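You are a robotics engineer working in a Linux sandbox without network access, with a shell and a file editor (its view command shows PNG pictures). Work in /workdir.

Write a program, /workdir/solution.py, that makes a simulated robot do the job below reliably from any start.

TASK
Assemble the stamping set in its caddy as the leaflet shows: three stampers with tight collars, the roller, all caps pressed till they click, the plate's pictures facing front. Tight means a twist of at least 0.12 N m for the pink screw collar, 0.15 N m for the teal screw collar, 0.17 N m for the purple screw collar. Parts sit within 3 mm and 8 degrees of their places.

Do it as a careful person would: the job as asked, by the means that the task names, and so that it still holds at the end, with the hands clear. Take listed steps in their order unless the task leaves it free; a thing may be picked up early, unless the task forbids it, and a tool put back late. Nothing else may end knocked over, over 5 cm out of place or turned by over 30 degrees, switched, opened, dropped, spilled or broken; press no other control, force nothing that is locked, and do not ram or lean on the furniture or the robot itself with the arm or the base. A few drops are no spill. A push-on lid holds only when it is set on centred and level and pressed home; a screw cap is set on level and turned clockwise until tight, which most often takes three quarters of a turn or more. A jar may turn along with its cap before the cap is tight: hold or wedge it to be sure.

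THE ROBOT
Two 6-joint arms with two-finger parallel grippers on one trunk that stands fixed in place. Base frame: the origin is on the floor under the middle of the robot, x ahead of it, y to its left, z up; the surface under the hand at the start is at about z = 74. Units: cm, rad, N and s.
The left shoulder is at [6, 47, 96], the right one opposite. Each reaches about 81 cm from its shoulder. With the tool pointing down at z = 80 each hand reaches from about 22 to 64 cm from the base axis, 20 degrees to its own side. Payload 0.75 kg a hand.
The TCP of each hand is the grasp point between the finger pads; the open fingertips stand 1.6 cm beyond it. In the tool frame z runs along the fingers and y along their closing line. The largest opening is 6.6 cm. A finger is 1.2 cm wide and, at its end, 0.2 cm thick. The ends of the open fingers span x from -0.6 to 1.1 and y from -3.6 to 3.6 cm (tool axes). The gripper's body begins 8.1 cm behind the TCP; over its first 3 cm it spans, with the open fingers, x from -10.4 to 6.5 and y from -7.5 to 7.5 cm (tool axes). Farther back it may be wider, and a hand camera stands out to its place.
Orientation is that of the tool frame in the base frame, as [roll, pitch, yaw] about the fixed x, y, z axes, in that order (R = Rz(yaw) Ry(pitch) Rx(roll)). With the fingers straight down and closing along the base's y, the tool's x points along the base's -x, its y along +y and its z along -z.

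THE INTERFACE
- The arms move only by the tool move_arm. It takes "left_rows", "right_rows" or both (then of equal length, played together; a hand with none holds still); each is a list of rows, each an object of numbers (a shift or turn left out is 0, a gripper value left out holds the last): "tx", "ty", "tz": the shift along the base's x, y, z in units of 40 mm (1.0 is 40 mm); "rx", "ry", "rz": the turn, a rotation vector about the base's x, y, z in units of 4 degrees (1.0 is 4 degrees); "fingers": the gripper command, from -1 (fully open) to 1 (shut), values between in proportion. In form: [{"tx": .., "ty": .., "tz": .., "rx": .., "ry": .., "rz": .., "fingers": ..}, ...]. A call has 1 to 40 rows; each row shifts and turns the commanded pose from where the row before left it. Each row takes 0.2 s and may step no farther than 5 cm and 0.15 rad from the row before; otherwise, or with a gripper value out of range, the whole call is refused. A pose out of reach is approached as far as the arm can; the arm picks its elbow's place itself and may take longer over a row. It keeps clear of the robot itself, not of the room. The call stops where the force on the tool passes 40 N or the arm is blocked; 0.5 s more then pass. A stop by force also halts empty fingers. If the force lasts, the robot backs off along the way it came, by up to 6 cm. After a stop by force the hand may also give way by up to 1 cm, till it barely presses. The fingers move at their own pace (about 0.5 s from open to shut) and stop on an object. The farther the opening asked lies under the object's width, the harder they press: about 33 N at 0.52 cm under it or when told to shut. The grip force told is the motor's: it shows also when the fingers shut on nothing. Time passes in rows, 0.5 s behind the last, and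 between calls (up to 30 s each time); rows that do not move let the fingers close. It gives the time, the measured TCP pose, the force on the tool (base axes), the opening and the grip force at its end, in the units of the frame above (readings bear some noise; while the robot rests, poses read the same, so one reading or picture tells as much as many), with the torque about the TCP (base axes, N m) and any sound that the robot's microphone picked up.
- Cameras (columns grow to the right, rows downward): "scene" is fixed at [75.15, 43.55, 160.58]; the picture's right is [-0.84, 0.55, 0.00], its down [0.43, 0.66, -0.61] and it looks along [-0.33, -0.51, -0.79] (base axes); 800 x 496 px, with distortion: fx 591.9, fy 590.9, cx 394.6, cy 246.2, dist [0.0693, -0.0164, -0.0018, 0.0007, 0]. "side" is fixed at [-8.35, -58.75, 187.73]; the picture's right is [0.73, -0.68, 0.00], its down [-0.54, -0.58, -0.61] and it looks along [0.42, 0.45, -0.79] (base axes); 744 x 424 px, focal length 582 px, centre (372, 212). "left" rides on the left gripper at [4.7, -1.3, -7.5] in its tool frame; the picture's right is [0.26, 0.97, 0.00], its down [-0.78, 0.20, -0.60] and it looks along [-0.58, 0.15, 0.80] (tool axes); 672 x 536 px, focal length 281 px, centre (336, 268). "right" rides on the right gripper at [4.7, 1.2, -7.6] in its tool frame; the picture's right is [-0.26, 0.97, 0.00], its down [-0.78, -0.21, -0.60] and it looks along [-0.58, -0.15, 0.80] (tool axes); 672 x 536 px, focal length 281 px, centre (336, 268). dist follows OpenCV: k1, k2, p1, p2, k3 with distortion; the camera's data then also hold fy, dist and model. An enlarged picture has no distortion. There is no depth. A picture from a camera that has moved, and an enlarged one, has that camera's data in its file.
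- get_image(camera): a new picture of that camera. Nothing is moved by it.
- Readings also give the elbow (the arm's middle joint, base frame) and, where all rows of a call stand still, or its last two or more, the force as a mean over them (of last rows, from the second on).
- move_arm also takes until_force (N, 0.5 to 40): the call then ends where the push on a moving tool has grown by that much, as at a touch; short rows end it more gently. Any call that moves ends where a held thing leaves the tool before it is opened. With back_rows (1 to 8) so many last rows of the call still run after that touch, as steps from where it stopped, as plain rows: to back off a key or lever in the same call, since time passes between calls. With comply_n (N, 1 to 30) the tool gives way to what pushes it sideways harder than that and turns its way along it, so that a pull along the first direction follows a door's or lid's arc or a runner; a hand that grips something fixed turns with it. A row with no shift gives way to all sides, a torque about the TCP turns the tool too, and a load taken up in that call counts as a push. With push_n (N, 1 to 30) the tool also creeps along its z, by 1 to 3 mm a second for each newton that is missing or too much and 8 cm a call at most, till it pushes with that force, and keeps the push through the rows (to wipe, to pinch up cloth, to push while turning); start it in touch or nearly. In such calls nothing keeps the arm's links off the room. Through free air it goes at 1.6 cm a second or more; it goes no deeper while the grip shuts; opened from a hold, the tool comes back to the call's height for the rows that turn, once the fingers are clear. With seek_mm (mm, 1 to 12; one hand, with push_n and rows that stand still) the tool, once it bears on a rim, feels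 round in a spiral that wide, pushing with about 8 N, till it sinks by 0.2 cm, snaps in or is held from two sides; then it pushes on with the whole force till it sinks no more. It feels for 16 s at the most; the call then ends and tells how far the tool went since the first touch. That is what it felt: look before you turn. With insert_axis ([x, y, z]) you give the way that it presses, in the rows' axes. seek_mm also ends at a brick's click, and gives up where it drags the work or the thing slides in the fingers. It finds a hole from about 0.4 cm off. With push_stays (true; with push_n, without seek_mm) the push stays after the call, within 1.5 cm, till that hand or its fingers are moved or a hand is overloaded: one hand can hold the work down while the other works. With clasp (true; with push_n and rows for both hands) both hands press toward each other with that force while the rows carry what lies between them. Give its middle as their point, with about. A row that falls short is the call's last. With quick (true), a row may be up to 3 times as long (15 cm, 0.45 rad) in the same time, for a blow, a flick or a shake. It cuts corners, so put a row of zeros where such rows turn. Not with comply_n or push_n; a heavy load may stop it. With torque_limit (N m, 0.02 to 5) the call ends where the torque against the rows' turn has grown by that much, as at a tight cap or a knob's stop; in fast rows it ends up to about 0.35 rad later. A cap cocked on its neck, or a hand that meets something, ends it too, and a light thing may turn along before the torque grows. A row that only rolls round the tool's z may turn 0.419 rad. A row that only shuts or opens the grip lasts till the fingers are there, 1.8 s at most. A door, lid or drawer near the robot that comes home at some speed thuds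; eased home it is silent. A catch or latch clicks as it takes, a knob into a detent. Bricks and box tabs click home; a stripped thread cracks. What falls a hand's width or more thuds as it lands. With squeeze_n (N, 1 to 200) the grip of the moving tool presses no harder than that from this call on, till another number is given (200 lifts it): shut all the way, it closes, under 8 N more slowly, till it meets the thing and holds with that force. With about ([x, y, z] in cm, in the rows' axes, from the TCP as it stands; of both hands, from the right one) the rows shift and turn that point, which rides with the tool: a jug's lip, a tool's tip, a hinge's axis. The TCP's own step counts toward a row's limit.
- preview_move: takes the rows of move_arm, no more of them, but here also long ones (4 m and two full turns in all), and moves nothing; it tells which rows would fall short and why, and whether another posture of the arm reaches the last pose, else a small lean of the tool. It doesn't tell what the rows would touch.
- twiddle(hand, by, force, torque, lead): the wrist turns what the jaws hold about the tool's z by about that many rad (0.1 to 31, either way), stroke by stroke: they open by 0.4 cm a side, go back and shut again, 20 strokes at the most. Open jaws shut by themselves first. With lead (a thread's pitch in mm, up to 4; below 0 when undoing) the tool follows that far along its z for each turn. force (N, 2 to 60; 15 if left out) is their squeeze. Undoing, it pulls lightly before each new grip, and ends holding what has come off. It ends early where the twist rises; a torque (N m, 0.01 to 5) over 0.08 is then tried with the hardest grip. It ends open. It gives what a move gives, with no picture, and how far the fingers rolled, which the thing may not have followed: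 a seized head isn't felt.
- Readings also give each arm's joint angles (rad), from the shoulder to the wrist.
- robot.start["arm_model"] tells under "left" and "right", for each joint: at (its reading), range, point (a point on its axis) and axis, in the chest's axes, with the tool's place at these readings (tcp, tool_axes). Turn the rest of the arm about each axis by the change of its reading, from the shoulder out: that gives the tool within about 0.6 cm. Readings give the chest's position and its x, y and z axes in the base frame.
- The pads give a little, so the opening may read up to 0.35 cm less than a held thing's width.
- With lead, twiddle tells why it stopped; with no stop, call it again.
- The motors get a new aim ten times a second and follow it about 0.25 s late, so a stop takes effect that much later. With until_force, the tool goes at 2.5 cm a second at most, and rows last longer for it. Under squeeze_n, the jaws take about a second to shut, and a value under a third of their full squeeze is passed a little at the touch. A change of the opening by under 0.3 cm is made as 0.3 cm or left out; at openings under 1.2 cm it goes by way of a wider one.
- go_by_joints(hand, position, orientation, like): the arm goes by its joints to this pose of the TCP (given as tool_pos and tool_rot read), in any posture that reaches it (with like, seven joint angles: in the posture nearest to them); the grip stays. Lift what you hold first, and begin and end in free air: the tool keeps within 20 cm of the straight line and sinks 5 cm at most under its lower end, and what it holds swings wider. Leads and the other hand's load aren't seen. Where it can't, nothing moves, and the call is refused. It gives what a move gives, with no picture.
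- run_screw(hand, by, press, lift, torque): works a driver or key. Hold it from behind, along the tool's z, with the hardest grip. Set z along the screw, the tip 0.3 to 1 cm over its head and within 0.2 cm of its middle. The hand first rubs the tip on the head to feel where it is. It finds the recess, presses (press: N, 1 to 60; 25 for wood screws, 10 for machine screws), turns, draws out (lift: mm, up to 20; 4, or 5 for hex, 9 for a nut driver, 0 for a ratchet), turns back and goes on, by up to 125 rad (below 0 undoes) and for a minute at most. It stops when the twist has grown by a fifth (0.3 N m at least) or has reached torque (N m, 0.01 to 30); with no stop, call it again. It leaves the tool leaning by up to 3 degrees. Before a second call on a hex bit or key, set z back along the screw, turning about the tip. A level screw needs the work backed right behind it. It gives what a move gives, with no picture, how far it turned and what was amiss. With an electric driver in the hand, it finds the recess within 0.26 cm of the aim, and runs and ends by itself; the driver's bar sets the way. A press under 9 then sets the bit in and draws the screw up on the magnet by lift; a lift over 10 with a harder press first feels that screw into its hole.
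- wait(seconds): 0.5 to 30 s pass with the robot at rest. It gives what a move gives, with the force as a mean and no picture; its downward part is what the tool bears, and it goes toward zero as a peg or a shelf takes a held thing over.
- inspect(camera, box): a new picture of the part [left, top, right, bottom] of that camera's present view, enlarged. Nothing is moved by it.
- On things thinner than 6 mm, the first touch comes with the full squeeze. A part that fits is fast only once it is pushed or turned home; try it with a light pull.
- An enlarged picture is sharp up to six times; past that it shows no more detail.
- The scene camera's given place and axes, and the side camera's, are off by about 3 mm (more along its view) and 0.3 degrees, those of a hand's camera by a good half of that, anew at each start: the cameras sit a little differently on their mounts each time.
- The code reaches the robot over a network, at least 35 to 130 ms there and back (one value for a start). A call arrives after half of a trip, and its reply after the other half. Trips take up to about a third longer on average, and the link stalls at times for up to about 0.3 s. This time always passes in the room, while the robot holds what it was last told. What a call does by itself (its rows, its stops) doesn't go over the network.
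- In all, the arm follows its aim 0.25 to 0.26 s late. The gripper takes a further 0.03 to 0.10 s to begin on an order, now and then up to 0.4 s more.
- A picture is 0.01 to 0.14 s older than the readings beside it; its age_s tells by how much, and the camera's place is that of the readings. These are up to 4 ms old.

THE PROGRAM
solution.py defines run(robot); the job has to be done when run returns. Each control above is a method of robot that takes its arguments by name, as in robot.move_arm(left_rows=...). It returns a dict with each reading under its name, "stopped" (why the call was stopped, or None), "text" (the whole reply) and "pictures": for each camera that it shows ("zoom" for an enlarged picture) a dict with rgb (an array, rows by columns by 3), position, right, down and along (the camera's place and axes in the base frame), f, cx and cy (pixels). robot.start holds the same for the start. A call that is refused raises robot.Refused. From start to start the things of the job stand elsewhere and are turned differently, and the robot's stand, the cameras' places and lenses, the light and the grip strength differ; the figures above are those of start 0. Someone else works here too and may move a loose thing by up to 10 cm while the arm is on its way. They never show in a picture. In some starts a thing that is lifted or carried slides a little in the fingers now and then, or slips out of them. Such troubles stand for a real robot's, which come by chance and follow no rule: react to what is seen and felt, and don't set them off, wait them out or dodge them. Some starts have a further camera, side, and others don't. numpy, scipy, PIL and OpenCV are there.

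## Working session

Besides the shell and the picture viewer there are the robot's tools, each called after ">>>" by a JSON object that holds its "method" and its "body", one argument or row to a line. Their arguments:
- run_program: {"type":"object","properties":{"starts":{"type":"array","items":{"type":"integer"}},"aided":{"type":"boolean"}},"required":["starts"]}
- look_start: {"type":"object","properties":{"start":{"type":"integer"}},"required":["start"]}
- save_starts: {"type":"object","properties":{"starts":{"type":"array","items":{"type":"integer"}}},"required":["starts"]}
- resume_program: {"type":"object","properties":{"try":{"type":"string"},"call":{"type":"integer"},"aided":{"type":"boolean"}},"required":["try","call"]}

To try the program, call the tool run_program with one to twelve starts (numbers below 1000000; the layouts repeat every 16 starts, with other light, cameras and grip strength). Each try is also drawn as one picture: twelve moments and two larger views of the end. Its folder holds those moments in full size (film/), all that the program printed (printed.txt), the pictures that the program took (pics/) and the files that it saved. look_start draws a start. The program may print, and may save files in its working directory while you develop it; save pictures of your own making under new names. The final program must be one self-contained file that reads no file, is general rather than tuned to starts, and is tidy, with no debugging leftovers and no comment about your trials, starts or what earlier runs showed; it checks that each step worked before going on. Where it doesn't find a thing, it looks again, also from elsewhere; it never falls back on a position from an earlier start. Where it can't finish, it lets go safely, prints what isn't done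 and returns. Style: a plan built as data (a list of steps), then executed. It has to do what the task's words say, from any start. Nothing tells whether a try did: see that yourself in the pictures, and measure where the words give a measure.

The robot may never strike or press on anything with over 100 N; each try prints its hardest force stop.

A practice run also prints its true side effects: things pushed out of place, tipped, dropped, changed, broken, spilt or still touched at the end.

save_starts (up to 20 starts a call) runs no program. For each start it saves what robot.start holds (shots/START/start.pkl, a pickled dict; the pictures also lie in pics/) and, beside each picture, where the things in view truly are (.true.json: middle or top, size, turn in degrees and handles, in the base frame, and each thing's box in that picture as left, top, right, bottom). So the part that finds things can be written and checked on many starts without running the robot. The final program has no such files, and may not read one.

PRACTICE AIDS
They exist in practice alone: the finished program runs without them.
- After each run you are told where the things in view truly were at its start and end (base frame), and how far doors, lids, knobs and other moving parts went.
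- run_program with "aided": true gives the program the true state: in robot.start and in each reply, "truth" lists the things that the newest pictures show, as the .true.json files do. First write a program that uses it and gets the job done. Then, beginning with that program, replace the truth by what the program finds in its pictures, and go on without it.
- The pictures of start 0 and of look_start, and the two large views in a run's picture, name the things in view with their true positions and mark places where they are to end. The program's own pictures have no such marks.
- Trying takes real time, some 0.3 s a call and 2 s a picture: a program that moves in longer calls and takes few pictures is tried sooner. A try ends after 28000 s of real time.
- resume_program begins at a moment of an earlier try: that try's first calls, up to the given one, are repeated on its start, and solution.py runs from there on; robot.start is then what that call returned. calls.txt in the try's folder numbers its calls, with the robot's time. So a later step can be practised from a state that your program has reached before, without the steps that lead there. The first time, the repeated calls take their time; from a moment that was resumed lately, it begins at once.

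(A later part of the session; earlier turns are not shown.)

```bash
cd /workdir; cat src/10_geometry.py src/20_arm.py src/40_parts.py src/45_scene.py
```

```text
"""Assembles the stamping set in its caddy.

Lengths are in cm, angles in rad, forces in N. A pose is a 4 x 4 matrix.
"""
import itertools
from collections import Counter
from dataclasses import dataclass, field, replace

import cv2
import numpy as np
from scipy.spatial.transform import Rotation

# ---------------------------------------------------------------- geometry

X, Y, Z = np.eye(3)
DOWN = np.diag([-1.0, 1.0, -1.0, 1.0])
rad = np.radians
norm = np.linalg.norm
inv = np.linalg.inv


def unit(vector):
    return vector / np.maximum(norm(vector, axis=-1, keepdims=True), 1e-12)


def make_pose(position, rotation=np.eye(3)):
    position, rotation = np.asarray(position, float), np.asarray(rotation, float)
    pose = np.zeros(np.broadcast_shapes(position.shape[:-1], rotation.shape[:-2]) + (4, 4))
    pose[..., :3, :3], pose[..., :3, 3], pose[..., 3, 3] = rotation, position, 1.0
    return pose


def rotation_of(vector):
    vector = np.asarray(vector, float)
    return Rotation.from_rotvec(vector.reshape(-1, 3)).as_matrix().reshape(vector.shape + (3,))


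def turn(axis, angle):
    """Pose that turns about an axis through the origin."""
    return make_pose(np.zeros(3), rotation_of(np.asarray(angle, float)[..., None] * axis))


def shift(vector):
    return make_pose(vector)


def apply(pose, points):
    return points @ np.swapaxes(pose[..., :3, :3], -1, -2) + pose[..., None, :3, 3]


def nudge(pose, twist):
    """The pose shifted by twist[:3] and turned about its own origin by twist[3:]."""
    twist = np.asarray(twist, float)
    return make_pose(pose[..., :3, 3] + twist[..., :3], rotation_of(twist[..., 3:]) @ pose[..., :3, :3])


def twist_to(start, goal):
    """The twist that nudges start to goal."""
    change = goal[..., :3, :3] @ np.swapaxes(start[..., :3, :3], -1, -2)
    turned = Rotation.from_matrix(change.reshape(-1, 3, 3)).as_rotvec().reshape(change.shape[:-1])
    return np.concatenate([goal[..., :3, 3] - start[..., :3, 3], turned], -1)


def angle_between(a, b):
    return np.arccos(np.clip((unit(a) * unit(b)).sum(-1), -1, 1))


def heading(vector):
    return np.arctan2(vector[..., 1], vector[..., 0])


def compass(angle):
    """Level unit vectors with these headings."""
    return np.stack([np.cos(angle), np.sin(angle), np.zeros_like(angle)], -1)


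def wrap(angle, period=2 * np.pi):
    return (angle + period / 2) % period - period / 2


def set_upright(pose):
    """The rotation about the vertical that is nearest to the pose's."""
    return turn(Z, heading(pose[:3, 0]))[:3, :3]


def tool_frame(azimuth, tilt, roll=0.0):
    """Tool leaning by tilt from straight down, its fingers toward the azimuth."""
    return turn(Z, azimuth) @ turn(Y, -np.asarray(tilt)) @ DOWN @ turn(Z, roll)


class Trouble(Exception):
    """A step did not work out; the scene has to be looked at again."""


# ---------------------------------------------------------------- arm model

UPPER_ARM, FOREARM, HAND = np.hypot(30.0, 6.0), 30.0, 20.0
ELBOW_STRAIGHT = np.arctan2(6.0, 30.0)
WRIST_TO_TOOL = turn(Y, -np.pi / 2) @ DOWN
JOINT_LOW = np.array([-3.0, -1.75, ELBOW_STRAIGHT + 0.24, -2.0, 0.25, -2.9])
JOINT_HIGH = np.array([3.0, 1.19, 2.75, 2.0, 2.12, 2.9])
READ_JOINTS = [0, 1, 3, 4, 5, 6]
CALIBRATION_SPREAD = np.r_[0.02, 0.02, 0.02, 0.06, 0.03, 0.07, [0.004] * 6, [0.17] * 3, [0.003] * 3, 0.6, 0.6, 0.4]
UNMODELLED_SPREAD = np.r_[[0.07] * 3, [0.003] * 3]


def chain(q):
    """Elbow, wrist and tool pose, all from the shoulder, at these joint angles."""
    yaw = turn(Z, q[..., 0])
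    elbow = (yaw @ turn(Y, q[..., 1] + ELBOW_STRAIGHT - np.pi / 2))[..., :3, 0] * UPPER_ARM
    forearm = yaw @ turn(Y, q[..., 1] + q[..., 2] - np.pi / 2)
    wrist = elbow + forearm[..., :3, 0] * FOREARM
    tool = forearm @ turn(X, q[..., 3]) @ turn(Y, q[..., 4]) @ turn(X, q[..., 5]) @ WRIST_TO_TOOL
    tool[..., :3, 3] = wrist + tool[..., :3, 2] * HAND
    return elbow, wrist, tool


def joints_of(tool):
    """Joint angles for a tool pose from the shoulder; out of reach, the elbow is straight."""
    wrist = tool[..., :3, 3] - tool[..., :3, 2] * HAND
    stretch = ((wrist ** 2).sum(-1) - UPPER_ARM ** 2 - FOREARM ** 2) / (2 * UPPER_ARM * FOREARM)
    bend = np.arccos(np.clip(stretch, -1, 1))
    rise = (np.arctan2(wrist[..., 2], norm(wrist[..., :2], axis=-1))
            + np.arctan2(FOREARM * np.sin(bend), UPPER_ARM + FOREARM * np.cos(bend)))
    waist, shoulder, elbow = heading(wrist), np.pi / 2 - ELBOW_STRAIGHT - rise, bend + ELBOW_STRAIGHT
    forearm = turn(Z, waist) @ turn(Y, shoulder + elbow - np.pi / 2)
    rest = np.swapaxes(forearm, -1, -2) @ tool @ WRIST_TO_TOOL.T
    return np.stack([waist, shoulder, elbow, np.arctan2(rest[..., 1, 0], -rest[..., 2, 0]),
                     np.arccos(np.clip(rest[..., 0, 0], -1, 1)),
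                     np.arctan2(rest[..., 0, 1], rest[..., 0, 2])], -1)


def jacobian(q):
    step = 1e-5
    return twist_to(chain(q)[2], chain(q + step * np.eye(6))[2]).T / step


def gravity_torque(q):
    """Rough torque (N m) of the arm's own weight at each joint."""
    def energy(angles):
        elbow, wrist, tool = chain(angles)
        return 0.0981 * (0.85 * elbow[..., 2] + 1.45 * wrist[..., 2] + 8 * tool[..., 2, 2])
    step = 1e-4
    return (energy(q)[..., None] - energy(q[..., None, :] + step * np.eye(6))) / step


def lifted(q, angle):
    """Joint angles with the wrist raised about the shoulder by this angle and the tool turned as before."""
    tool = chain(q)[2]
    tool[..., :3, 3] += chain(q - angle * np.eye(6)[1])[1] - chain(q)[1]
    return np.clip(joints_of(tool), JOINT_LOW - 0.08, JOINT_HIGH + 0.03)


def within_limits(q):
    return ((q >= JOINT_LOW) & (q <= JOINT_HIGH)).all(-1)


class ArmModel:
    """Where a hand and its camera truly are, learnt from pictures of the caddy.

    The calibration holds the joints' zero errors, their give under the arm's weight,
    the camera's error on its mount and a shift of the whole arm.
    """

    def __init__(self, shoulder, mount):
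        self.shoulder, self.mount = shoulder, mount
        self.calibration = np.zeros(len(CALIBRATION_SPREAD))
        self.covariance = np.diag(CALIBRATION_SPREAD ** 2)
        self.sightings = []

    def as_read(self, q):
        return shift(self.shoulder) @ chain(q)[2]

    def joints_as_read(self, pose):
        return joints_of(shift(-self.shoulder) @ pose)

    def tool(self, q, calibration=None):
        c = self.calibration if calibration is None else calibration
        true_q = q + c[..., :6] + c[..., 6:12] * gravity_torque(q)
        return shift(self.shoulder + c[..., 18:]) @ chain(true_q)[2]

    def camera_on_tool(self, calibration=None):
        return nudge(self.mount, (self.calibration if calibration is None else calibration)[..., 12:18])

    def solve(self, pose):
        c = self.calibration
        true_q = joints_of(shift(-self.shoulder - c[18:]) @ pose)
        q = true_q - c[:6] - c[6:12] * gravity_torque(true_q - c[:6])
        q[..., 2] = np.where(true_q[..., 2] > ELBOW_STRAIGHT + 0.05, q[..., 2], 0.0)
        return q

    def camera(self, q):
        """Camera poses at joint angles q, and their slopes with the calibration."""
        step = 1e-5
        trials = self.calibration + step * np.eye(len(self.calibration) + 1, len(self.calibration), -1)
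        poses = self.tool(q[..., None, :], trials) @ self.camera_on_tool(trials)
        slopes = twist_to(poses[..., :1, :, :], poses[..., 1:, :, :]) / step
        return poses[..., 0, :, :], np.swapaxes(slopes, -1, -2)

    def predict(self, q):
        """Camera pose at q and its covariance."""
        pose, slopes = self.camera(q)
        return pose, slopes @ self.covariance @ slopes.T + np.diag(UNMODELLED_SPREAD ** 2)

    def learn(self, q, camera, information):
        """Takes in a measured camera pose and fits the calibration anew."""
        weight = information @ inv(np.eye(6) + np.diag(UNMODELLED_SPREAD ** 2) @ information)
        self.sightings.append((q, camera, weight))
        angles, cameras, weights = map(np.array, zip(*self.sightings))
        prior = np.diag(CALIBRATION_SPREAD ** -2.0)
        for step in range(3):
            poses, slopes = self.camera(angles)
            errors = twist_to(poses, cameras)
            misfit = np.einsum('ni,nij,nj->n', errors, weights, errors)
            trust = weights / (1 + (misfit / 30 if step else 0 * misfit))[:, None, None]
            self.covariance = inv(prior + np.einsum('nia,nij,njb->ab', slopes, trust, slopes, optimize=True))
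            pull = np.einsum('nia,nij,nj->a', slopes, trust, errors) - prior @ self.calibration
            self.calibration = self.calibration + self.covariance @ pull


# ---------------------------------------------------------------- the parts
# A part's frame lies in the middle of its underside, z along its axis.

RING_POINTS = 48


def ring(radius, height, count=RING_POINTS, phase=0.0):
    return radius * compass(phase + np.arange(count) * 2 * np.pi / count) + height * Z


def frustum(low, low_radius, high, high_radius=None):
    return np.r_[ring(low_radius, low), ring(low_radius if high_radius is None else high_radius, high)]


@dataclass
class Grip:
    """Where the pads may close on a part, the width there and a dislike of it.

    The pads' middle may lie aside along the part's y, or stay short of its axis; they may come askew.
    """
    height: float
    width: float
    cost: float = 0.0
    aside: float = 0.0
    short: float = 0.0
    skew: float = 0.0


@dataclass
class Shape:
    """A stack of convex pieces, from the bottom up.

    Rims (height, radius, which way they face) show inside its outline; rests are the tilts,
    in degrees, at which it stays put on a table; symmetry is the least spin that changes nothing.
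    """
    kind: str
    colour: str
    height: float
    pieces: list
    rims: list
    grips: list
    rests: tuple
    symmetry: float = 0.0
    bore: float = 0.0

    def __post_init__(self):
        self.points = np.concatenate(self.pieces)
        self.radius = norm(self.points[:, :2], axis=1).max()
        self.middle, self.extent = Z * self.height / 2, np.hypot(self.radius, self.height / 2)
        self.spans = np.array([(p[:, 2].min(), p[:, 2].max(), norm(p[:, :2], axis=1).max()) for p in self.pieces])

    def middle_at(self, pose):
        return pose[..., :3, 3] + pose[..., :3, 2] * self.height / 2

    def alike(self, first, second):
        """Whether two poses are much the same."""
        return norm(self.middle_at(first) - self.middle_at(second)) < 1.5 and first[:3, 2] @ second[:3, 2] > 0.9

    def carry_along(self, tool, before, after):
        """A tool pose moved with the part from one measurement to the next; spin about its axis does not count."""
        if self.kind == 'plate':
            return after @ inv(before) @ tool
        tilting = turn(unit(np.cross(before[:3, 2], after[:3, 2])), angle_between(before[:3, 2], after[:3, 2]))
        return shift(self.middle_at(after)) @ tilting @ shift(-self.middle_at(before)) @ tool

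    def resting(self, spot, tilt, yaw):
        """The pose in which it rests on this spot with its top leaning toward the yaw."""
        leaning = turn(Z, yaw) @ turn(Y, tilt) @ shift(-self.middle)
        return shift(spot - apply(leaning, self.points)[:, 2].min() * Z) @ leaning


def barrel_shape(colour, radius):
    corner, waist = (radius - 0.2) / np.cos(np.pi / 6), radius - 0.31
    pieces = [np.r_[ring(corner, 0.07, 6, np.pi / 6), ring(corner, 1.57, 6, np.pi / 6)], frustum(1.57, waist, 2.8),
              frustum(2.8, waist, 3.92, radius), frustum(3.92, radius, 5.1)]
    return Shape('barrel', colour, 5.2, pieces, [(5.1, radius - 0.195, 1)],
                 [Grip(4.4, 2 * radius), Grip(0.9, 2 * radius - 0.2, 4.0)], (0, 87, 180), np.pi / 3)


def jelly_shape(radius):
    body = radius - 0.2
    pieces = [frustum(0.08, radius, 0.79), frustum(0.79, body, 2.08), frustum(2.08, body, 2.33, 0.67 * body),
              frustum(2.33, 0.67 * body, 2.5, 0.1 * body)]
    return Shape('jelly', 'pale', 2.5, pieces, [(0.79, radius, 1), (0.79, body, 1)],
                 [Grip(1.8, 2 * body), Grip(1.6, 2 * body, 0.7, short=0.35)], (0, 99, 180))


def collar_shape(colour, radius):
    pieces = [frustum(0.01, radius, 1.11), frustum(1.11, radius - 0.505, 1.57)]
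    return Shape('collar', colour, 1.6, pieces, [(1.57, radius - 0.795, 1), (0.01, radius - 0.28, -1)],
                 [Grip(0.95, 2 * radius), Grip(1.1, 2 * radius, 0.5), Grip(0.55, 2 * radius, 2.0, short=0.25)],
                 (0, 90, 180), bore=radius - 0.795)


def cap_shape(colour, radius, height, bore):
    body = np.r_[frustum(0.02, radius, height - 0.12), ring(radius - 0.13, height)]
    grips = [Grip(h, 2 * radius, 2 * abs(h - 0.65 * height)) for h in (1.05, 1.3)] + [Grip(0.45 * height, 2 * radius, 2.0, short=0.3)]
    return Shape('cap', colour, height, [body], [(0.02, bore, -1)], grips, (0, 90, 180))


def plate_shape():
    corners = [ring(0.4, 0, 16)[:, [2, 0, 1]] + [x, y, z]
               for x, y, z in itertools.product((-0.1, 0.1), (-2.6, 2.6), (0.4, 5.6))]
    return Shape('plate', 'blue', 6.0, [np.concatenate(corners)], [],
                 [Grip(4.9, 0.2, 0.5, side) for side in (-0.8, 0.8)] + [Grip(5.0, 0.2, 1.0, side) for side in (-2.0, 2.0)],
                 (90, 270), 2 * np.pi)


def all_shapes():
    shapes = {}
    for colour, radius in (('pink', 1.3), ('teal', 1.7), ('purple', 2.1)):
        shapes[colour + ' barrel'] = barrel_shape(colour, radius)
        shapes[colour + ' jelly'] = jelly_shape(radius - 0.295)
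        shapes[colour + ' collar'] = collar_shape(colour, radius + 0.32)
        shapes[colour + ' cap'] = cap_shape(colour, radius + 0.155, 1.97, radius - 0.1)
    handle = [np.r_[ring(0.75, 0.0), frustum(0.15, 0.895, 5.6)], frustum(5.6, 1.9, 5.9),
              np.r_[frustum(5.9, 0.795, 10.55), ring(0.6, 10.75)], frustum(10.75, 0.39, 11.56)]
    shapes['handle'] = Shape('handle', 'yellow', 11.6, handle, [],
                             [Grip(7.4, 1.6), Grip(8.6, 1.6, 0.5), Grip(3.4, 1.8, 1.0)], (0, 80, 103))
    shapes['roll'] = Shape('roll', 'pale', 4.8, [frustum(0.02, 1.8, 4.78)], [(4.78, 0.95, 1), (0.02, 0.95, -1)],
                           [Grip(2.6, 3.6), Grip(3.6, 3.6, 0.4)], (0, 90), bore=0.95)
    shapes['end cap'] = cap_shape('yellow', 1.495, 1.2, 0.5)
    shapes['plate'] = plate_shape()
    return shapes


SHAPES = all_shapes()


def outlines(view, shape, pose):
    """Each piece's outline in the picture: its corners in space and in pixels."""
    result = []
    for piece in shape.pieces:
        points = apply(pose, piece)
        pixels = view.project(points)
        order = cv2.convexHull(pixels.astype(np.float32), returnPoints=False)[:, 0]
        result.append((points[order], pixels[order]))
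    return result


def depth_inside(corners, pixels):
    """How far the pixels lie inside a convex outline."""
    inward = unit(np.roll(corners, -1, 0) - corners)[:, ::-1] * [-1, 1]
    return (pixels @ inward.T - (corners * inward).sum(1)).min(1)


def part_edges(shape, spacing=3.0):
    """The edge model of a part: its outline and the rims that face the camera."""
    def model(view, pose):
        hulls = outlines(view, shape, pose)
        eye_height = apply(inv(pose), view.eye[None])[0, 2]
        step = max(spacing, view.scale(pose[:3, 3]) * 0.1)
        points, normals, style = [], [], []
        for index, (corners, pixels) in enumerate(hulls):
            sides = np.roll(pixels, -1, 0) - pixels
            run = np.r_[0, np.cumsum(norm(sides, axis=1))]
            places = np.arange(step / 2, run[-1], step)
            side = np.searchsorted(run, places) - 1
            share = ((places - run[side]) / (run[side + 1] - run[side]))[:, None]
            along = corners[side] * (1 - share) + np.roll(corners, -1, 0)[side] * share
            outward = unit(sides[side])[:, ::-1] * [1, -1]
            beside = view.project(along) + outward
            free = np.ones(len(side), bool)
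            for other, (_, outline) in enumerate(hulls):
                if other != index:
                    free &= depth_inside(outline, beside) < -0.3
            points.append(along[free])
            normals.append(outward[free])
            style.append(np.full(free.sum(), OUTLINE))
        for height, radius, facing in shape.rims:
            if (eye_height - height) * facing > 0.3 * norm(view.eye - pose[:3, 3]):
                rim = apply(pose, ring(radius, height, 32))
                outward = rim - apply(pose, height * Z[None])
                points.append(rim)
                normals.append(picture_normals(view, rim, np.cross(pose[:3, 2], outward), outward))
                style.append(np.full(len(rim), CREASE))
        return Edges(np.concatenate(points), np.concatenate(normals), np.concatenate(style), shape.colour)
    return model


# ---------------------------------------------------------------- the scene

# Fixtures in the caddy's frame: middle and half sizes.
BOARD_TOP = -CADDY_HEIGHT
CADDY_BOX = (np.array([0, 0, BOARD_TOP / 2]), np.r_[CADDY_HALF, CADDY_HEIGHT / 2])
BOARD_BOX = (np.r_[BOARD_MIDDLE, BOARD_TOP - BOARD_HEIGHT / 2], np.r_[BOARD_HALF, BOARD_HEIGHT / 2])
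PLATE_HOLDER = (np.array([-16.1, -9.5, BOARD_TOP + 0.7]), np.array([1.2, 4.0, 0.7]))
HANDLE_BLOCK = (np.array([5.5, -27.5, BOARD_TOP + 1.0]), np.array([1.8, 1.8, 1.0]))
ROBOT_BENCH = (shift([0, 0, 60]), np.array([20.5, 100, 23.5]))
BOX_CORNERS = np.array(list(itertools.product((-1, 1), repeat=3)))


def outside_distance(excess):
    return norm(np.maximum(excess, 0), axis=-1) + np.minimum(excess.max(-1), 0)


def box_distance(pose, half, points):
    return outside_distance(np.abs((points - pose[:3, 3]) @ pose[:3, :3]) - half)


def shape_distance(shape, pose, points):
    if shape.kind == 'plate':
        return box_distance(pose @ shift(shape.middle), np.abs(shape.points - shape.middle).max(0), points)
    local = (points - pose[:3, 3]) @ pose[:3, :3]
    out, up = norm(local[..., :2], axis=-1), local[..., 2]
    return np.min([outside_distance(np.stack([out - radius, np.maximum(low - up, up - high)], -1))
                   for low, high, radius in shape.spans], 0)


@dataclass(eq=False)
class Part:
    """A part, where it was last seen (None if lost) and how surely, and whether it is in its place.

    Its berths are the poses, off the ground or in a holder, in which it may be expected.
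    """
    name: str
    shape: Shape
    pose: np.ndarray = None
    score: float = 0.0
    placed: bool = False
    berths: list = field(default_factory=list)

    @property
    def middle(self):
        return self.shape.middle_at(self.pose)


class Scene:
    def __init__(self, caddy):
        self.caddy, self.leaflet = caddy, None
        self.parts = {name: Part(name, shape) for name, shape in SHAPES.items()}
        self.parts['plate'].berths.append(caddy @ shift(np.r_[PLATE_HOLDER[0][:2], BOARD_TOP]))

    def fixture(self, box):
        return self.caddy @ shift(box[0]), box[1]

    def standing(self, but=()):
        return [part for part in self.parts.values() if part.pose is not None and part not in but]

    def inset(self, box, point):
        """How far a point lies inside a fixture, seen from above."""
        pose, half = self.fixture(box)
        return (half - np.abs((point - pose[:3, 3]) @ pose[:3, :3]))[..., :2].min(-1)

    def ground(self, point):
        """The spot under a point on the caddy, the board or the table."""
        drop = (0.0 if self.inset(CADDY_BOX, point) > 0 else CADDY_HEIGHT if self.inset(BOARD_BOX, point) > 0
                else CADDY_HEIGHT + BOARD_HEIGHT)
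        return np.r_[point[:2], self.caddy[2, 3] - drop]

    def leaflet_box(self):
        leaning = self.leaflet @ turn(Y, LEAFLET_LEAN) @ shift([0.5, 0, 15])
        return leaning, np.array([0.6, LEAFLET_HALF + 0.5, 15])

    def over_ground(self, points, stack=()):
        """Distances to the table, the board, the caddy and the parts of this stack."""
        distances = [points[..., 2] - self.caddy[2, 3] + CADDY_HEIGHT + BOARD_HEIGHT]
        distances += [box_distance(*self.fixture(box), points) for box in (CADDY_BOX, BOARD_BOX)]
        return np.min(distances + [shape_distance(part.shape, part.pose, points) for part in stack], 0)

    def to_obstacles(self, points, but=(), far=3.0):
        """Distances, up to far, to everything that stands on the ground."""
        distances = np.full(points.shape[:-1], far)
        boxes = [self.fixture(PLATE_HOLDER), self.fixture(HANDLE_BLOCK), ROBOT_BENCH]
        for box in boxes + ([] if self.leaflet is None else [self.leaflet_box()]):
            distances = np.minimum(distances, box_distance(*box, points))
        for part in self.standing(but):
            near = ((points - part.middle) ** 2).sum(-1) < (part.shape.extent + far) ** 2
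            distances[near] = np.minimum(distances[near], shape_distance(part.shape, part.pose, points[near]))
        return distances

    def cover(self, view, parts, margin, mask):
        for part in parts:
            for piece in part.shape.pieces:
                view.hide(apply(part.pose, piece), margin * view.scale(part.middle) + 1, mask)

    def cover_box(self, view, box, margin, mask, value=0):
        pose, half = box
        view.hide(apply(pose, BOX_CORNERS * (half + margin)), 0, mask, value)

    def mark_zones(self, view):
        """Numbers the things that lie behind the parts in a view."""
        boxes = [self.fixture(box) for box in (BOARD_BOX, PLATE_HOLDER, HANDLE_BLOCK, CADDY_BOX)]
        for zone, box in enumerate(([] if self.leaflet is None else [self.leaflet_box()]) + boxes, 1):
            self.cover_box(view, box, 0, view.zones, zone)
```

```bash
cd /workdir; cat src/50_hand.py src/55_planner.py
```

```text
# ---------------------------------------------------------------- a hand

FULL_OPENING, FULL_SQUEEZE = 6.6, 200
PAD = np.array([0.45, 0.0, 0.9])
FINGERTIP = np.array([0.85, 0.0, 1.5])
# Sections of a finger in the tool frame: z, x from and to, inner and outer face beyond half the opening.
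FINGER = np.array([(1.5, -0.15, 1.05, 0.0, 0.25), (-5.5, -2.2, 3.1, 0.5, 2.7), (-8.1, -2.2, 3.1, 0.5, 2.7)])
# The rail, the two camera blocks and the wrist: opposite corners in the tool frame.
GRIPPER_BOXES = np.array([[(-2.2, -7.5, -11), (3.1, 7.5, -8)], [(4.2, -2.4, -10.2), (6.5, 2.4, -7.9)],
                          [(-11.4, -2.5, -15), (-6, 2.5, -10.5)], [(-3.7, -3, -23), (2.5, 3, -11)]])
JOINT_STIFFNESS = np.array([150.0, 330.0, 220.0, 40.0, 85.0, 12.0])
ROW_KEYS, ROW_UNITS = ('tx', 'ty', 'tz', 'rx', 'ry', 'rz'), np.r_[[4.0] * 3, [rad(4.0)] * 3]


def finger_corners(opening, side):
    return np.array([(x, side * (opening / 2 + y), z) for z, *sizes in FINGER for x in sizes[:2] for y in sizes[2:]])


def finger_points(opening):
    """Points all over both fingers, in the tool frame."""
    points = []
    for z in (1.5, 0.7, -0.3, -1.5, -3.0, -5.5, -8.1):
        _, back, front, inner, outer = (np.interp(-z, -FINGER[:, 0], column) for column in FINGER.T)
        points += [(x, side * (opening / 2 + y), z)
                   for x in np.linspace(back, front, 3) for y in (inner, outer) for side in (-1, 1)]
    return np.array(points)


def box_points(low, high):
    """Points on the faces of a box."""
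    grid = np.array(list(itertools.product(*(np.linspace(a, b, int((b - a) / 3.1) + 2) for a, b in zip(low, high)))))
    return grid[(np.isclose(grid, low) | np.isclose(grid, high)).any(1)]


GRIPPER_BODY = np.concatenate([box_points(*box) for box in GRIPPER_BOXES])


def gripper_points(opening):
    return np.r_[finger_points(opening), GRIPPER_BODY]


def sticking(q):
    """Middle and half width of the band, from a joint's aim, in which friction lets it come to rest."""
    weight = gravity_torque(q)
    middle = np.array([0, 3.5, 8, 0, -1, 1]) + np.array([0, 1.84, 0, 13, 10, 0]) * weight
    half = np.array([3, 4.5, 7.5, 3, 4, 3]) + np.array([0, 1.06, 0, 0, 0, 0]) * np.abs(weight)
    return middle / 1000, half / 1000


class Link:
    """The robot, its latest readings and the sounds heard so far."""

    def __init__(self, robot):
        self.robot, self.reading, self.sounds = robot, robot.start, []

    def call(self, control, **arguments):
        try:
            reply = getattr(self.robot, control)(**arguments)
        except self.robot.Refused as refusal:
            raise Trouble(f'{control} was refused: {refusal}') from refusal
        if 'left_tool_pos' in reply:
            self.reading = reply
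        self.sounds += [line for line in reply.get('text', '').splitlines() if line.startswith('heard')]
        return reply

    def picture(self, camera, box=None):
        if box is None:
            return self.call('get_image', camera=camera)['pictures'][camera]
        return self.call('inspect', camera=camera, box=[int(round(v)) for v in box])['pictures']['zoom']


class Hand:
    """Moves one arm. Poses are true ones: the arm model stands between them and the readings.

    The intent is where the joints are meant to be. The aim, which the robot is told, lies beyond it
    by their sag, by their friction (side says which way each last ran) and by the trim that landing finds.
    """

    def __init__(self, link, name):
        self.link, self.name, self.left = link, name, 1 if name == 'left' else -1
        start = link.reading
        shoulder = np.add(start['arm_model'][name]['point'][1], start['chest position'])
        picture = start['pictures'][name] if name in start['pictures'] else link.picture(name)
        self.model = ArmModel(shoulder, inv(self.read_pose) @ upright_pose(camera_of(picture)))
        self.intent = self.aim = self.q
        self.side, self.trim, self.fix = np.zeros(6), np.zeros(6), np.eye(4)
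        self.part = self.hold = None
        self.parked = False

    def reading(self, key):
        return np.array(self.link.reading[f'{self.name}_{key}'], float)

    @property
    def read_pose(self):
        return make_pose(self.reading('tool_pos'), Rotation.from_euler('xyz', self.reading('tool_rot')).as_matrix())

    @property
    def q(self):
        return self.model.joints_as_read(self.read_pose)

    @property
    def pose(self):
        return self.pose_at(self.q)

    @property
    def opening(self):
        return float(self.reading('width'))

    def pose_at(self, q):
        return self.fix @ self.model.tool(q)

    def solve(self, pose):
        return self.model.solve(inv(self.fix) @ pose)

    def hulls(self):
        """Corners of convex bodies that enclose the gripper and the arm."""
        elbow, wrist, _ = chain(self.q)
        joints = self.model.shoulder + np.array([np.zeros(3), elbow, wrist])
        links = [np.r_[a + 5.5 * BOX_CORNERS, b + 5.5 * BOX_CORNERS] for a, b in zip(joints, joints[1:])]
        boxes = [box.mean(0) + BOX_CORNERS * (box[1] - box[0] + 2) / 2 for box in GRIPPER_BOXES]
        return links + [apply(self.pose, body) for body in boxes + [finger_corners(self.opening, side) for side in (-1, 1)]]

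    def send(self, aims, opening=None, **options):
        """Sends one row for each aim; after a stop the arm is left where it is."""
        for first in range(0, len(aims), 40):
            batch = chain(np.array([self.aim, *aims[first:first + 40]]))[2]
            rows = [dict(zip(ROW_KEYS, map(float, step))) for step in twist_to(batch[:-1], batch[1:]) / ROW_UNITS]
            if opening is not None:
                rows[0]['fingers'] = float(np.clip(1 - 2 * opening / FULL_OPENING, -1, 1))
            stopped = self.link.call('move_arm', **{self.name + '_rows': rows}, **options)['stopped']
            self.aim = aims[first:first + 40][-1]
            if stopped or 'seek_mm' in options:
                self.anchor()
            if stopped and 'seek_mm' not in options:
                raise Trouble(stopped)

    def restate(self):
        """Tells the robot the aim anew, since rows tell only steps and their errors add up."""
        pose = self.model.as_read(self.aim)
        try:
            self.link.call('go_by_joints', hand=self.name, position=pose[:3, 3].tolist(),
                           orientation=Rotation.from_matrix(pose[:3, :3]).as_euler('xyz').tolist(),
                           like=self.reading('joint angles').tolist())
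        except Trouble:
            return False
        return True

    def anchor(self):
        """Holds the arm where it is."""
        self.intent, self.side = self.q, np.zeros(6)
        self.aim = self.intent - sticking(self.intent)[0]
        if not self.restate():
            self.aim = self.q

    def aims_along(self, path, push):
        """Aims that take the joints along a path while the tool pushes down with this force."""
        corners = np.array([self.intent, *path])
        fine = np.concatenate([np.linspace(a, b, int(np.abs(b - a).max() / 0.01) + 3)[1:]
                               for a, b in zip(corners, corners[1:])])
        sides = []
        for step in np.diff(fine, axis=0, prepend=corners[:1]):
            self.side = np.clip(self.side + step / 0.003, -1, 1)
            sides.append(self.side)
        self.intent = fine[-1]
        middle, half = sticking(fine)
        aims = fine - middle + np.array(sides) * half - self.trim
        return aims - np.array([jacobian(q)[2] for q in fine]) * push / 100 / JOINT_STIFFNESS if push else aims

    def rows_along(self, path, speed, spin=0.13, push=0.0):
        """The aims of rows that follow a path by at most speed cm and spin rad each."""
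        aims = np.r_[self.aim[None], self.aims_along(path, push)]
        steps = twist_to(chain(aims[:-1])[2], chain(aims[1:])[2])
        effort = np.max([norm(steps[:, :3], axis=1) / speed, norm(steps[:, 3:], axis=1) / spin,
                         np.abs(np.diff(aims, axis=0)).max(1) / 0.2], 0)
        run = np.r_[0, np.cumsum(effort + 1e-9)]
        places = np.linspace(0, run[-1], int(np.ceil(run[-1])) + 1)[1:]
        return list(np.array([np.interp(places, run, angles) for angles in aims.T]).T)

    def follow(self, path, speed=3.0, spin=0.13, push=0.0):
        aims = self.rows_along(path, speed, spin, push)
        self.parked = False
        self.send(aims + aims[-1:])

    def joints_for(self, poses):
        return np.clip(self.solve(poses), JOINT_LOW - 0.08, JOINT_HIGH + 0.03)

    def glide(self, goal, speed=1.2, push=0.0):
        """Goes straight to a pose."""
        start = self.pose_at(self.intent)
        twist = twist_to(start, goal)
        count = int(max(norm(twist[:3]) / 0.7, norm(twist[3:]) / 0.08)) + 1
        self.follow(self.joints_for(nudge(start, np.linspace(0, 1, count + 1)[1:, None] * twist)), speed, 0.1, push)

    def rise(self, height):
        self.glide(shift(height * Z) @ self.pose_at(self.intent))

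    def set_fingers(self, opening, squeeze=FULL_SQUEEZE):
        self.send([self.aim] * 2, opening, squeeze_n=squeeze)

    def relax(self):
        """Stops pushing and pulling."""
        self.intent, self.side = self.q, np.zeros(6)
        self.follow([self.intent], 0.8)

    def land(self, goal, point=PAD, tolerance=0.06, tries=4, onward=(0, 0, -1.2, 0, 0, 0)):
        """Comes to a pose in free air till this point of the tool is there.

        The joints stick, so each try backs off and comes in with every joint running as it will for the onward twist.
        """
        target = self.joints_for(goal)
        way = np.linalg.solve(jacobian(target), onward)
        way *= min(1.0, 0.1 / np.abs(way).max())
        run_up = way + np.where(way < -1e-3, -1, 1) * np.maximum(0.012 - np.abs(way), 0)
        for attempt in range(tries):
            self.follow([target - run_up], 1.5, 0.1)
            self.follow([target - way / 2, target], 0.45, 0.03)
            error = (apply(self.pose, point[None]) - apply(goal, point[None]))[0]
            if norm(error[:2]) < tolerance and abs(error[2]) < 2.5 * tolerance:
                break
            if attempt < tries - 1:
                self.trim = np.clip(self.trim + (self.q - target) * (0.7 if attempt else 1.0), -0.03, 0.03)

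    def feel_round(self, push):
        """Lets the robot feel in a spiral for the opening under what it holds."""
        self.send([self.aim] * 2, push_n=push, seek_mm=4, insert_axis=[0, 0, -1])


# ---------------------------------------------------------------- choosing grasps

SPINS, LEANS = rad(np.arange(0, 360, 15)), rad(np.arange(-150, 151, 7.5))
MOST_TILT, FINGER_ROOM, REGRASP_COST = rad(62), 1.7, 7.0
JOINT_COMFORT = np.array([0.2, 0.2, 0.3, 0.8, 0.3, 0.4])


def opening_for(grip):
    return min(grip.width + FINGER_ROOM + 8 * abs(grip.skew), FULL_OPENING)


def lookout(tool, rise):
    """A pose this much higher than the tool's, from which its camera still sees what lay between the fingers."""
    return shift(rise * (1 + 0.5 * tool[..., 2, 2:3]) * Z) @ tool @ shift(-0.5 * rise * Z)


def squeeze_cost(room, least, ample, weight):
    return np.where(room < least, np.inf, weight * ramp(room, ample, least) ** 2)


def station_cost(scene, hand, tools, opening, rise, stack, carried=None, strained=False):
    """How bad it is to bring the tool straight down, from this high, to each of these poses.

    The parts of the stack are the ones worked on; the fingers may come close to them.
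    Strained, the arm goes right up to its joints' limits and the camera's housing may graze the caddy.
    """
    tilts = np.arccos(np.clip(-tools[:, 2, 2], -1, 1))
    costs = np.where(tilts > MOST_TILT, np.inf, 0.6 * (tilts / MOST_TILT) ** 2 + 4 * np.abs(tools[:, 2, 1]))
    outline, worst = gripper_points(opening), np.zeros(len(tools))
    give = 0.7 * strained * (outline[:, 0] > 6)
    for station in (tools, shift(0.4 * rise * Z) @ tools, shift(rise * Z) @ tools, lookout(tools, rise + 2)):
        alive = np.flatnonzero(np.isfinite(costs + worst))
        q = hand.model.solve(station[alive])
        cost = squeeze_cost((np.minimum(q - JOINT_LOW, JOINT_HIGH - q) + 0.032 * strained) / JOINT_COMFORT, 0, 1, 2.5).sum(1)
        reached = np.isfinite(cost)
        points = apply(station[alive[reached]], outline)
        cost[reached] += squeeze_cost((scene.over_ground(points, stack) + give).min(1), 0.1, 0.45 + 0.7 * strained, 3)
        cost[reached] += squeeze_cost(scene.to_obstacles(points, [carried, *stack], 1.6).min(1), 0.25, 1.6, 5)
        worst[alive] = np.maximum(worst[alive], cost)
    return costs + worst


def grasps_on(shape):
    """Tool poses in a part's frame, by grip, spin and lean, and what speaks against each."""
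    poses, costs = [], []
    for grip in shape.grips:
        tools = shift(grip.height * Z + grip.aside * Y) @ tool_frame(SPINS[:, None], LEANS) @ shift(-PAD - grip.short * Z)
        fits = shape_distance(shape, np.eye(4), apply(tools, finger_points(grip.width + 0.2))).min(-1) > 0
        if shape.kind == 'plate':
            fits &= np.abs(tools[..., 0, 1]) > 0.99
        poses.append(tools)
        costs.append(np.where(fits, grip.cost, np.inf))
    return np.array(poses), np.array(costs)


@dataclass(eq=False)
class Place:
    """Where a part may be put: its pose, how deep it sinks in there, on what, and the cost still to come."""
    pose: np.ndarray
    entry: float = 0.0
    stack: tuple = ()
    value: float = 0.0
    is_seat: bool = False


@dataclass
class Grasp:
    hand: Hand
    tool: np.ndarray
    grip: Grip
    rise: float


class Route:
    """Chooses the hand and the grasp that take a part to its seat, by way of rests on the board if need be."""

    def __init__(self, scene, hands, part, seats):
        self.scene, self.hands, self.part, self.places = scene, hands, part, list(seats)
        self.grasps, self.dislikes = grasps_on(part.shape)
        self.onward = np.min([self.fold(self.table(seat)) + seat.value for seat in seats], 0)

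    def rise(self, place, grip):
        """How far the hand has to come up to clear the part, or for the part to come clear."""
        top = apply(place.pose, self.part.shape.points)[:, 2].max()
        return max(top - apply(place.pose, grip.height * Z[None])[0, 2] + 1.6, place.entry + 0.6)

    def cost(self, hand, place, tools, grip):
        there = Part(self.part.name, self.part.shape, place.pose)

        def station(poses):
            return station_cost(self.scene, hand, poses, opening_for(grip), self.rise(place, grip),
                                (there, *place.stack), self.part)

        costs = station(tools)
        if place.is_seat:
            sight = unit(tools[:, :3, :3] @ (hand.model.mount[:3, 3] - PAD))
            costs += np.minimum(((np.arcsin(sight[:, 2]) - rad(38)) / rad(25)) ** 2, 2.5)
            costs += ramp(tools[:, 2, 0], 0, 0.5) + 1.5 * ramp(tools[:, 2, 2], -0.75, -0.45)
            if self.part.shape.kind == 'collar':
                costs += np.minimum(station(place.pose @ turn(Z, rad(-45)) @ inv(place.pose) @ tools), 3)
        return costs

    def table(self, place):
        """The cost of every hand and grasp for the part in this place."""
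        costs = np.full((len(self.hands), *self.dislikes.shape), np.inf)
        for (h, hand), (g, grip) in itertools.product(enumerate(self.hands), enumerate(self.part.shape.grips)):
            usable = np.isfinite(self.dislikes[g])
            costs[h, g][usable] = self.cost(hand, place, place.pose @ self.grasps[g][usable], grip)
        return costs

    def fold(self, costs):
        """The costs if the part may be put down with any spin that leaves it the same."""
        period = max(1, round(self.part.shape.symmetry / SPINS[1]))
        return np.tile(costs.reshape(*costs.shape[:2], -1, period, len(LEANS)).min(2), (len(SPINS) // period, 1))

    def free_spots(self):
        """A few spots on the board with the most room round them."""
        grid = np.array(list(itertools.product(np.arange(-17, 7, 1.5), np.arange(-28, 29, 2.0), [BOARD_TOP])))
        spots = apply(self.scene.caddy, grid)
        room = np.min([self.scene.to_obstacles(spots + Z, [self.part], 7.0), -self.scene.inset(CADDY_BOX, spots),
                       self.scene.inset(BOARD_BOX, spots) + 1], 0)
        chosen = []
        for index in np.argsort(-room):
            if room[index] > self.part.shape.radius + 1 and all(norm(spots[index] - spot) > 9 for spot in chosen):
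                chosen.append(spots[index])
        return chosen[:5]

    def add_rests(self, tilts):
        """Brings rests on the board into play, each valued by the cheapest way on from there."""
        shape, rests = self.part.shape, []
        for spot, tilt in itertools.product(self.free_spots(), tilts):
            for yaw in rad(np.arange(0, 360, 30)) if tilt else [0.0]:
                pose = shape.resting(spot, rad(tilt), yaw)
                points = apply(pose, shape.points)
                if min(self.scene.to_obstacles(points, [self.part]).min(), -self.scene.inset(CADDY_BOX, points).max(),
                       self.scene.inset(BOARD_BOX, points).min() + 0.5) > 0.8:
                    rests.append(Place(pose))
        tables = [self.table(rest) for rest in rests]
        for _ in range(3):
            for rest, table in zip(rests, tables):
                rest.value = (table + self.dislikes + self.onward).min() + REGRASP_COST * (1 if rest.pose[2, 2] > 0.9 else 1.3)
                self.onward = np.minimum(self.onward, self.fold(table) + rest.value)
        self.places += [rest for rest in rests if np.isfinite(rest.value)]

    def choose_grasp(self):
        """The best grasp for the part as it lies; a hand that is at work likes to stay as it is."""
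        place, shape = self.origin(), self.part.shape
        taking = self.table(place) + self.dislikes
        for h, hand in enumerate(self.hands):
            if not hand.parked and norm(hand.pose[:3, 3] - self.part.middle) < 15:
                turned = norm(twist_to(hand.pose, place.pose @ self.grasps)[..., 3:], axis=-1)
                taking[h] += np.minimum(2 * turned, 1.0) - 1.0
        if (taking + self.onward).min() > REGRASP_COST + 3 and all(place.is_seat for place in self.places):
            self.add_rests([tilt for tilt in shape.rests[:2] if tilt == 0 or place.pose[2, 2] < 0.7])
        totals = taking + self.onward
        if not np.isfinite(totals.min()):
            return self.strained_grasp(place)
        h, g, s, k = np.unravel_index(totals.argmin(), totals.shape)
        return Grasp(self.hands[h], place.pose @ self.grasps[g, s, k], shape.grips[g], self.rise(place, shape.grips[g]))

    def strained_grasp(self, place):
        """A grasp at the very limit of reach. It may come askew to a lying part, which the closing fingers then turn."""
        shape, axis = self.part.shape, place.pose[:3, 2]
        azimuths, tilts = (a.ravel() for a in np.meshgrid(rad(np.arange(0, 360, 5)), rad(np.arange(-60, 61, 1.5))))
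        skews = wrap(azimuths - heading(axis), np.pi) * (abs(axis[2]) < 0.7)
        there, options = Part(self.part.name, shape, place.pose), []
        for hand, grip in itertools.product(self.hands, shape.grips if shape.kind != 'plate' else []):
            heights = grip.height + (shape.height / 2 - grip.height) * np.abs(skews) / rad(100)
            tools = shift(apply(place.pose, heights[:, None] * Z) + 0.3 * Z) @ tool_frame(azimuths, tilts) @ shift(-PAD - 0.2 * Z)
            costs = station_cost(self.scene, hand, tools, FULL_OPENING, self.rise(place, grip), (there, *place.stack), self.part, True)
            costs += np.where(np.abs(skews) < rad(50), 3 * np.abs(skews), np.inf)
            best = costs.argmin()
            options.append((costs[best], Grasp(hand, tools[best], replace(grip, skew=skews[best]), self.rise(place, grip))))
        cost, grasp = min(options, key=lambda option: option[0], default=(np.inf, None))
        if not np.isfinite(cost):
            raise Trouble(f'no grasp takes the {self.part.name} to its place')
        return grasp

    def origin(self):
        """The part's present place; it may stand in a holder or sit askew in its seat."""
        seat = self.places[0]
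        if self.part.shape.alike(seat.pose, self.part.pose):
            return Place(self.part.pose, seat.entry, seat.stack, value=100.0)
        held_up = min(box_distance(*self.scene.fixture(box), self.part.pose[:3, 3]) for box in (PLATE_HOLDER, HANDLE_BLOCK))
        return Place(self.part.pose, 2.0 if held_up < 0.5 else 0.0, value=100.0)

    def choose_place(self, hand, grip, places):
        """The best of these places for the part as it is held, and the pose that it is to have there."""
        spins = turn(Z, np.arange(0, 2 * np.pi - 0.01, self.part.shape.symmetry or rad(7.5)))
        best = (np.inf, None, None)
        for place in sorted(places, key=lambda place: place.value):
            if place.value < best[0]:
                costs = self.cost(hand, place, place.pose @ spins @ inv(hand.hold), grip) + place.value
                if costs.min() < best[0]:
                    best = (costs.min(), place, place.pose @ spins[costs.argmin()])
        return best[1:]


def work_poses(scene, hand, spot, point, opening, stack):
    """Tool poses, by tilt and azimuth, that put a point of the tool on a spot, and their costs."""
    azimuths = heading(spot - hand.model.shoulder) + rad(np.arange(-90, 91, 7.5))
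    tools = shift(spot) @ tool_frame(azimuths, rad(np.arange(10, 41, 6))[:, None]) @ shift(-point)
    costs = station_cost(scene, hand, tools.reshape(-1, 4, 4), opening, 2.5, stack)
    return tools, costs.reshape(tools.shape[:2])


def choose_stroke(scene, hands, spot, opening, stack):
    """The hand, its first pose and the angle for clockwise strokes about the vertical through a spot."""
    options = []
    for hand in hands:
        tools, costs = work_poses(scene, hand, spot, PAD, opening, stack)
        for steps in (4, 6, 8, 10, 12, 14):
            worst = np.lib.stride_tricks.sliding_window_view(costs, steps + 1, axis=1).max(-1)
            tilt, last = np.unravel_index(worst.argmin(), worst.shape)
            options.append((worst.min() + 30 / steps, hand, tools[tilt, last + steps], steps * rad(7.5)))
    cost, *choice = min(options, key=lambda option: option[0])
    if not np.isfinite(cost):
        raise Trouble('no hand has room to turn the collar')
    return choice


def choose_press(scene, hands, spot, stack):
    """The hand and its pose for pressing a spot with the shut fingers."""
    options = []
    for hand in hands:
        tools, costs = work_poses(scene, hand, spot + 0.6 * Z, FINGERTIP, 0.0, stack)
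        options.append((costs.min(), hand, shift(-0.6 * Z) @ tools[np.unravel_index(costs.argmin(), costs.shape)]))
    cost, *choice = min(options, key=lambda option: option[0])
    if not np.isfinite(cost):
        raise Trouble('no hand has room to press the cap')
    return choice
```

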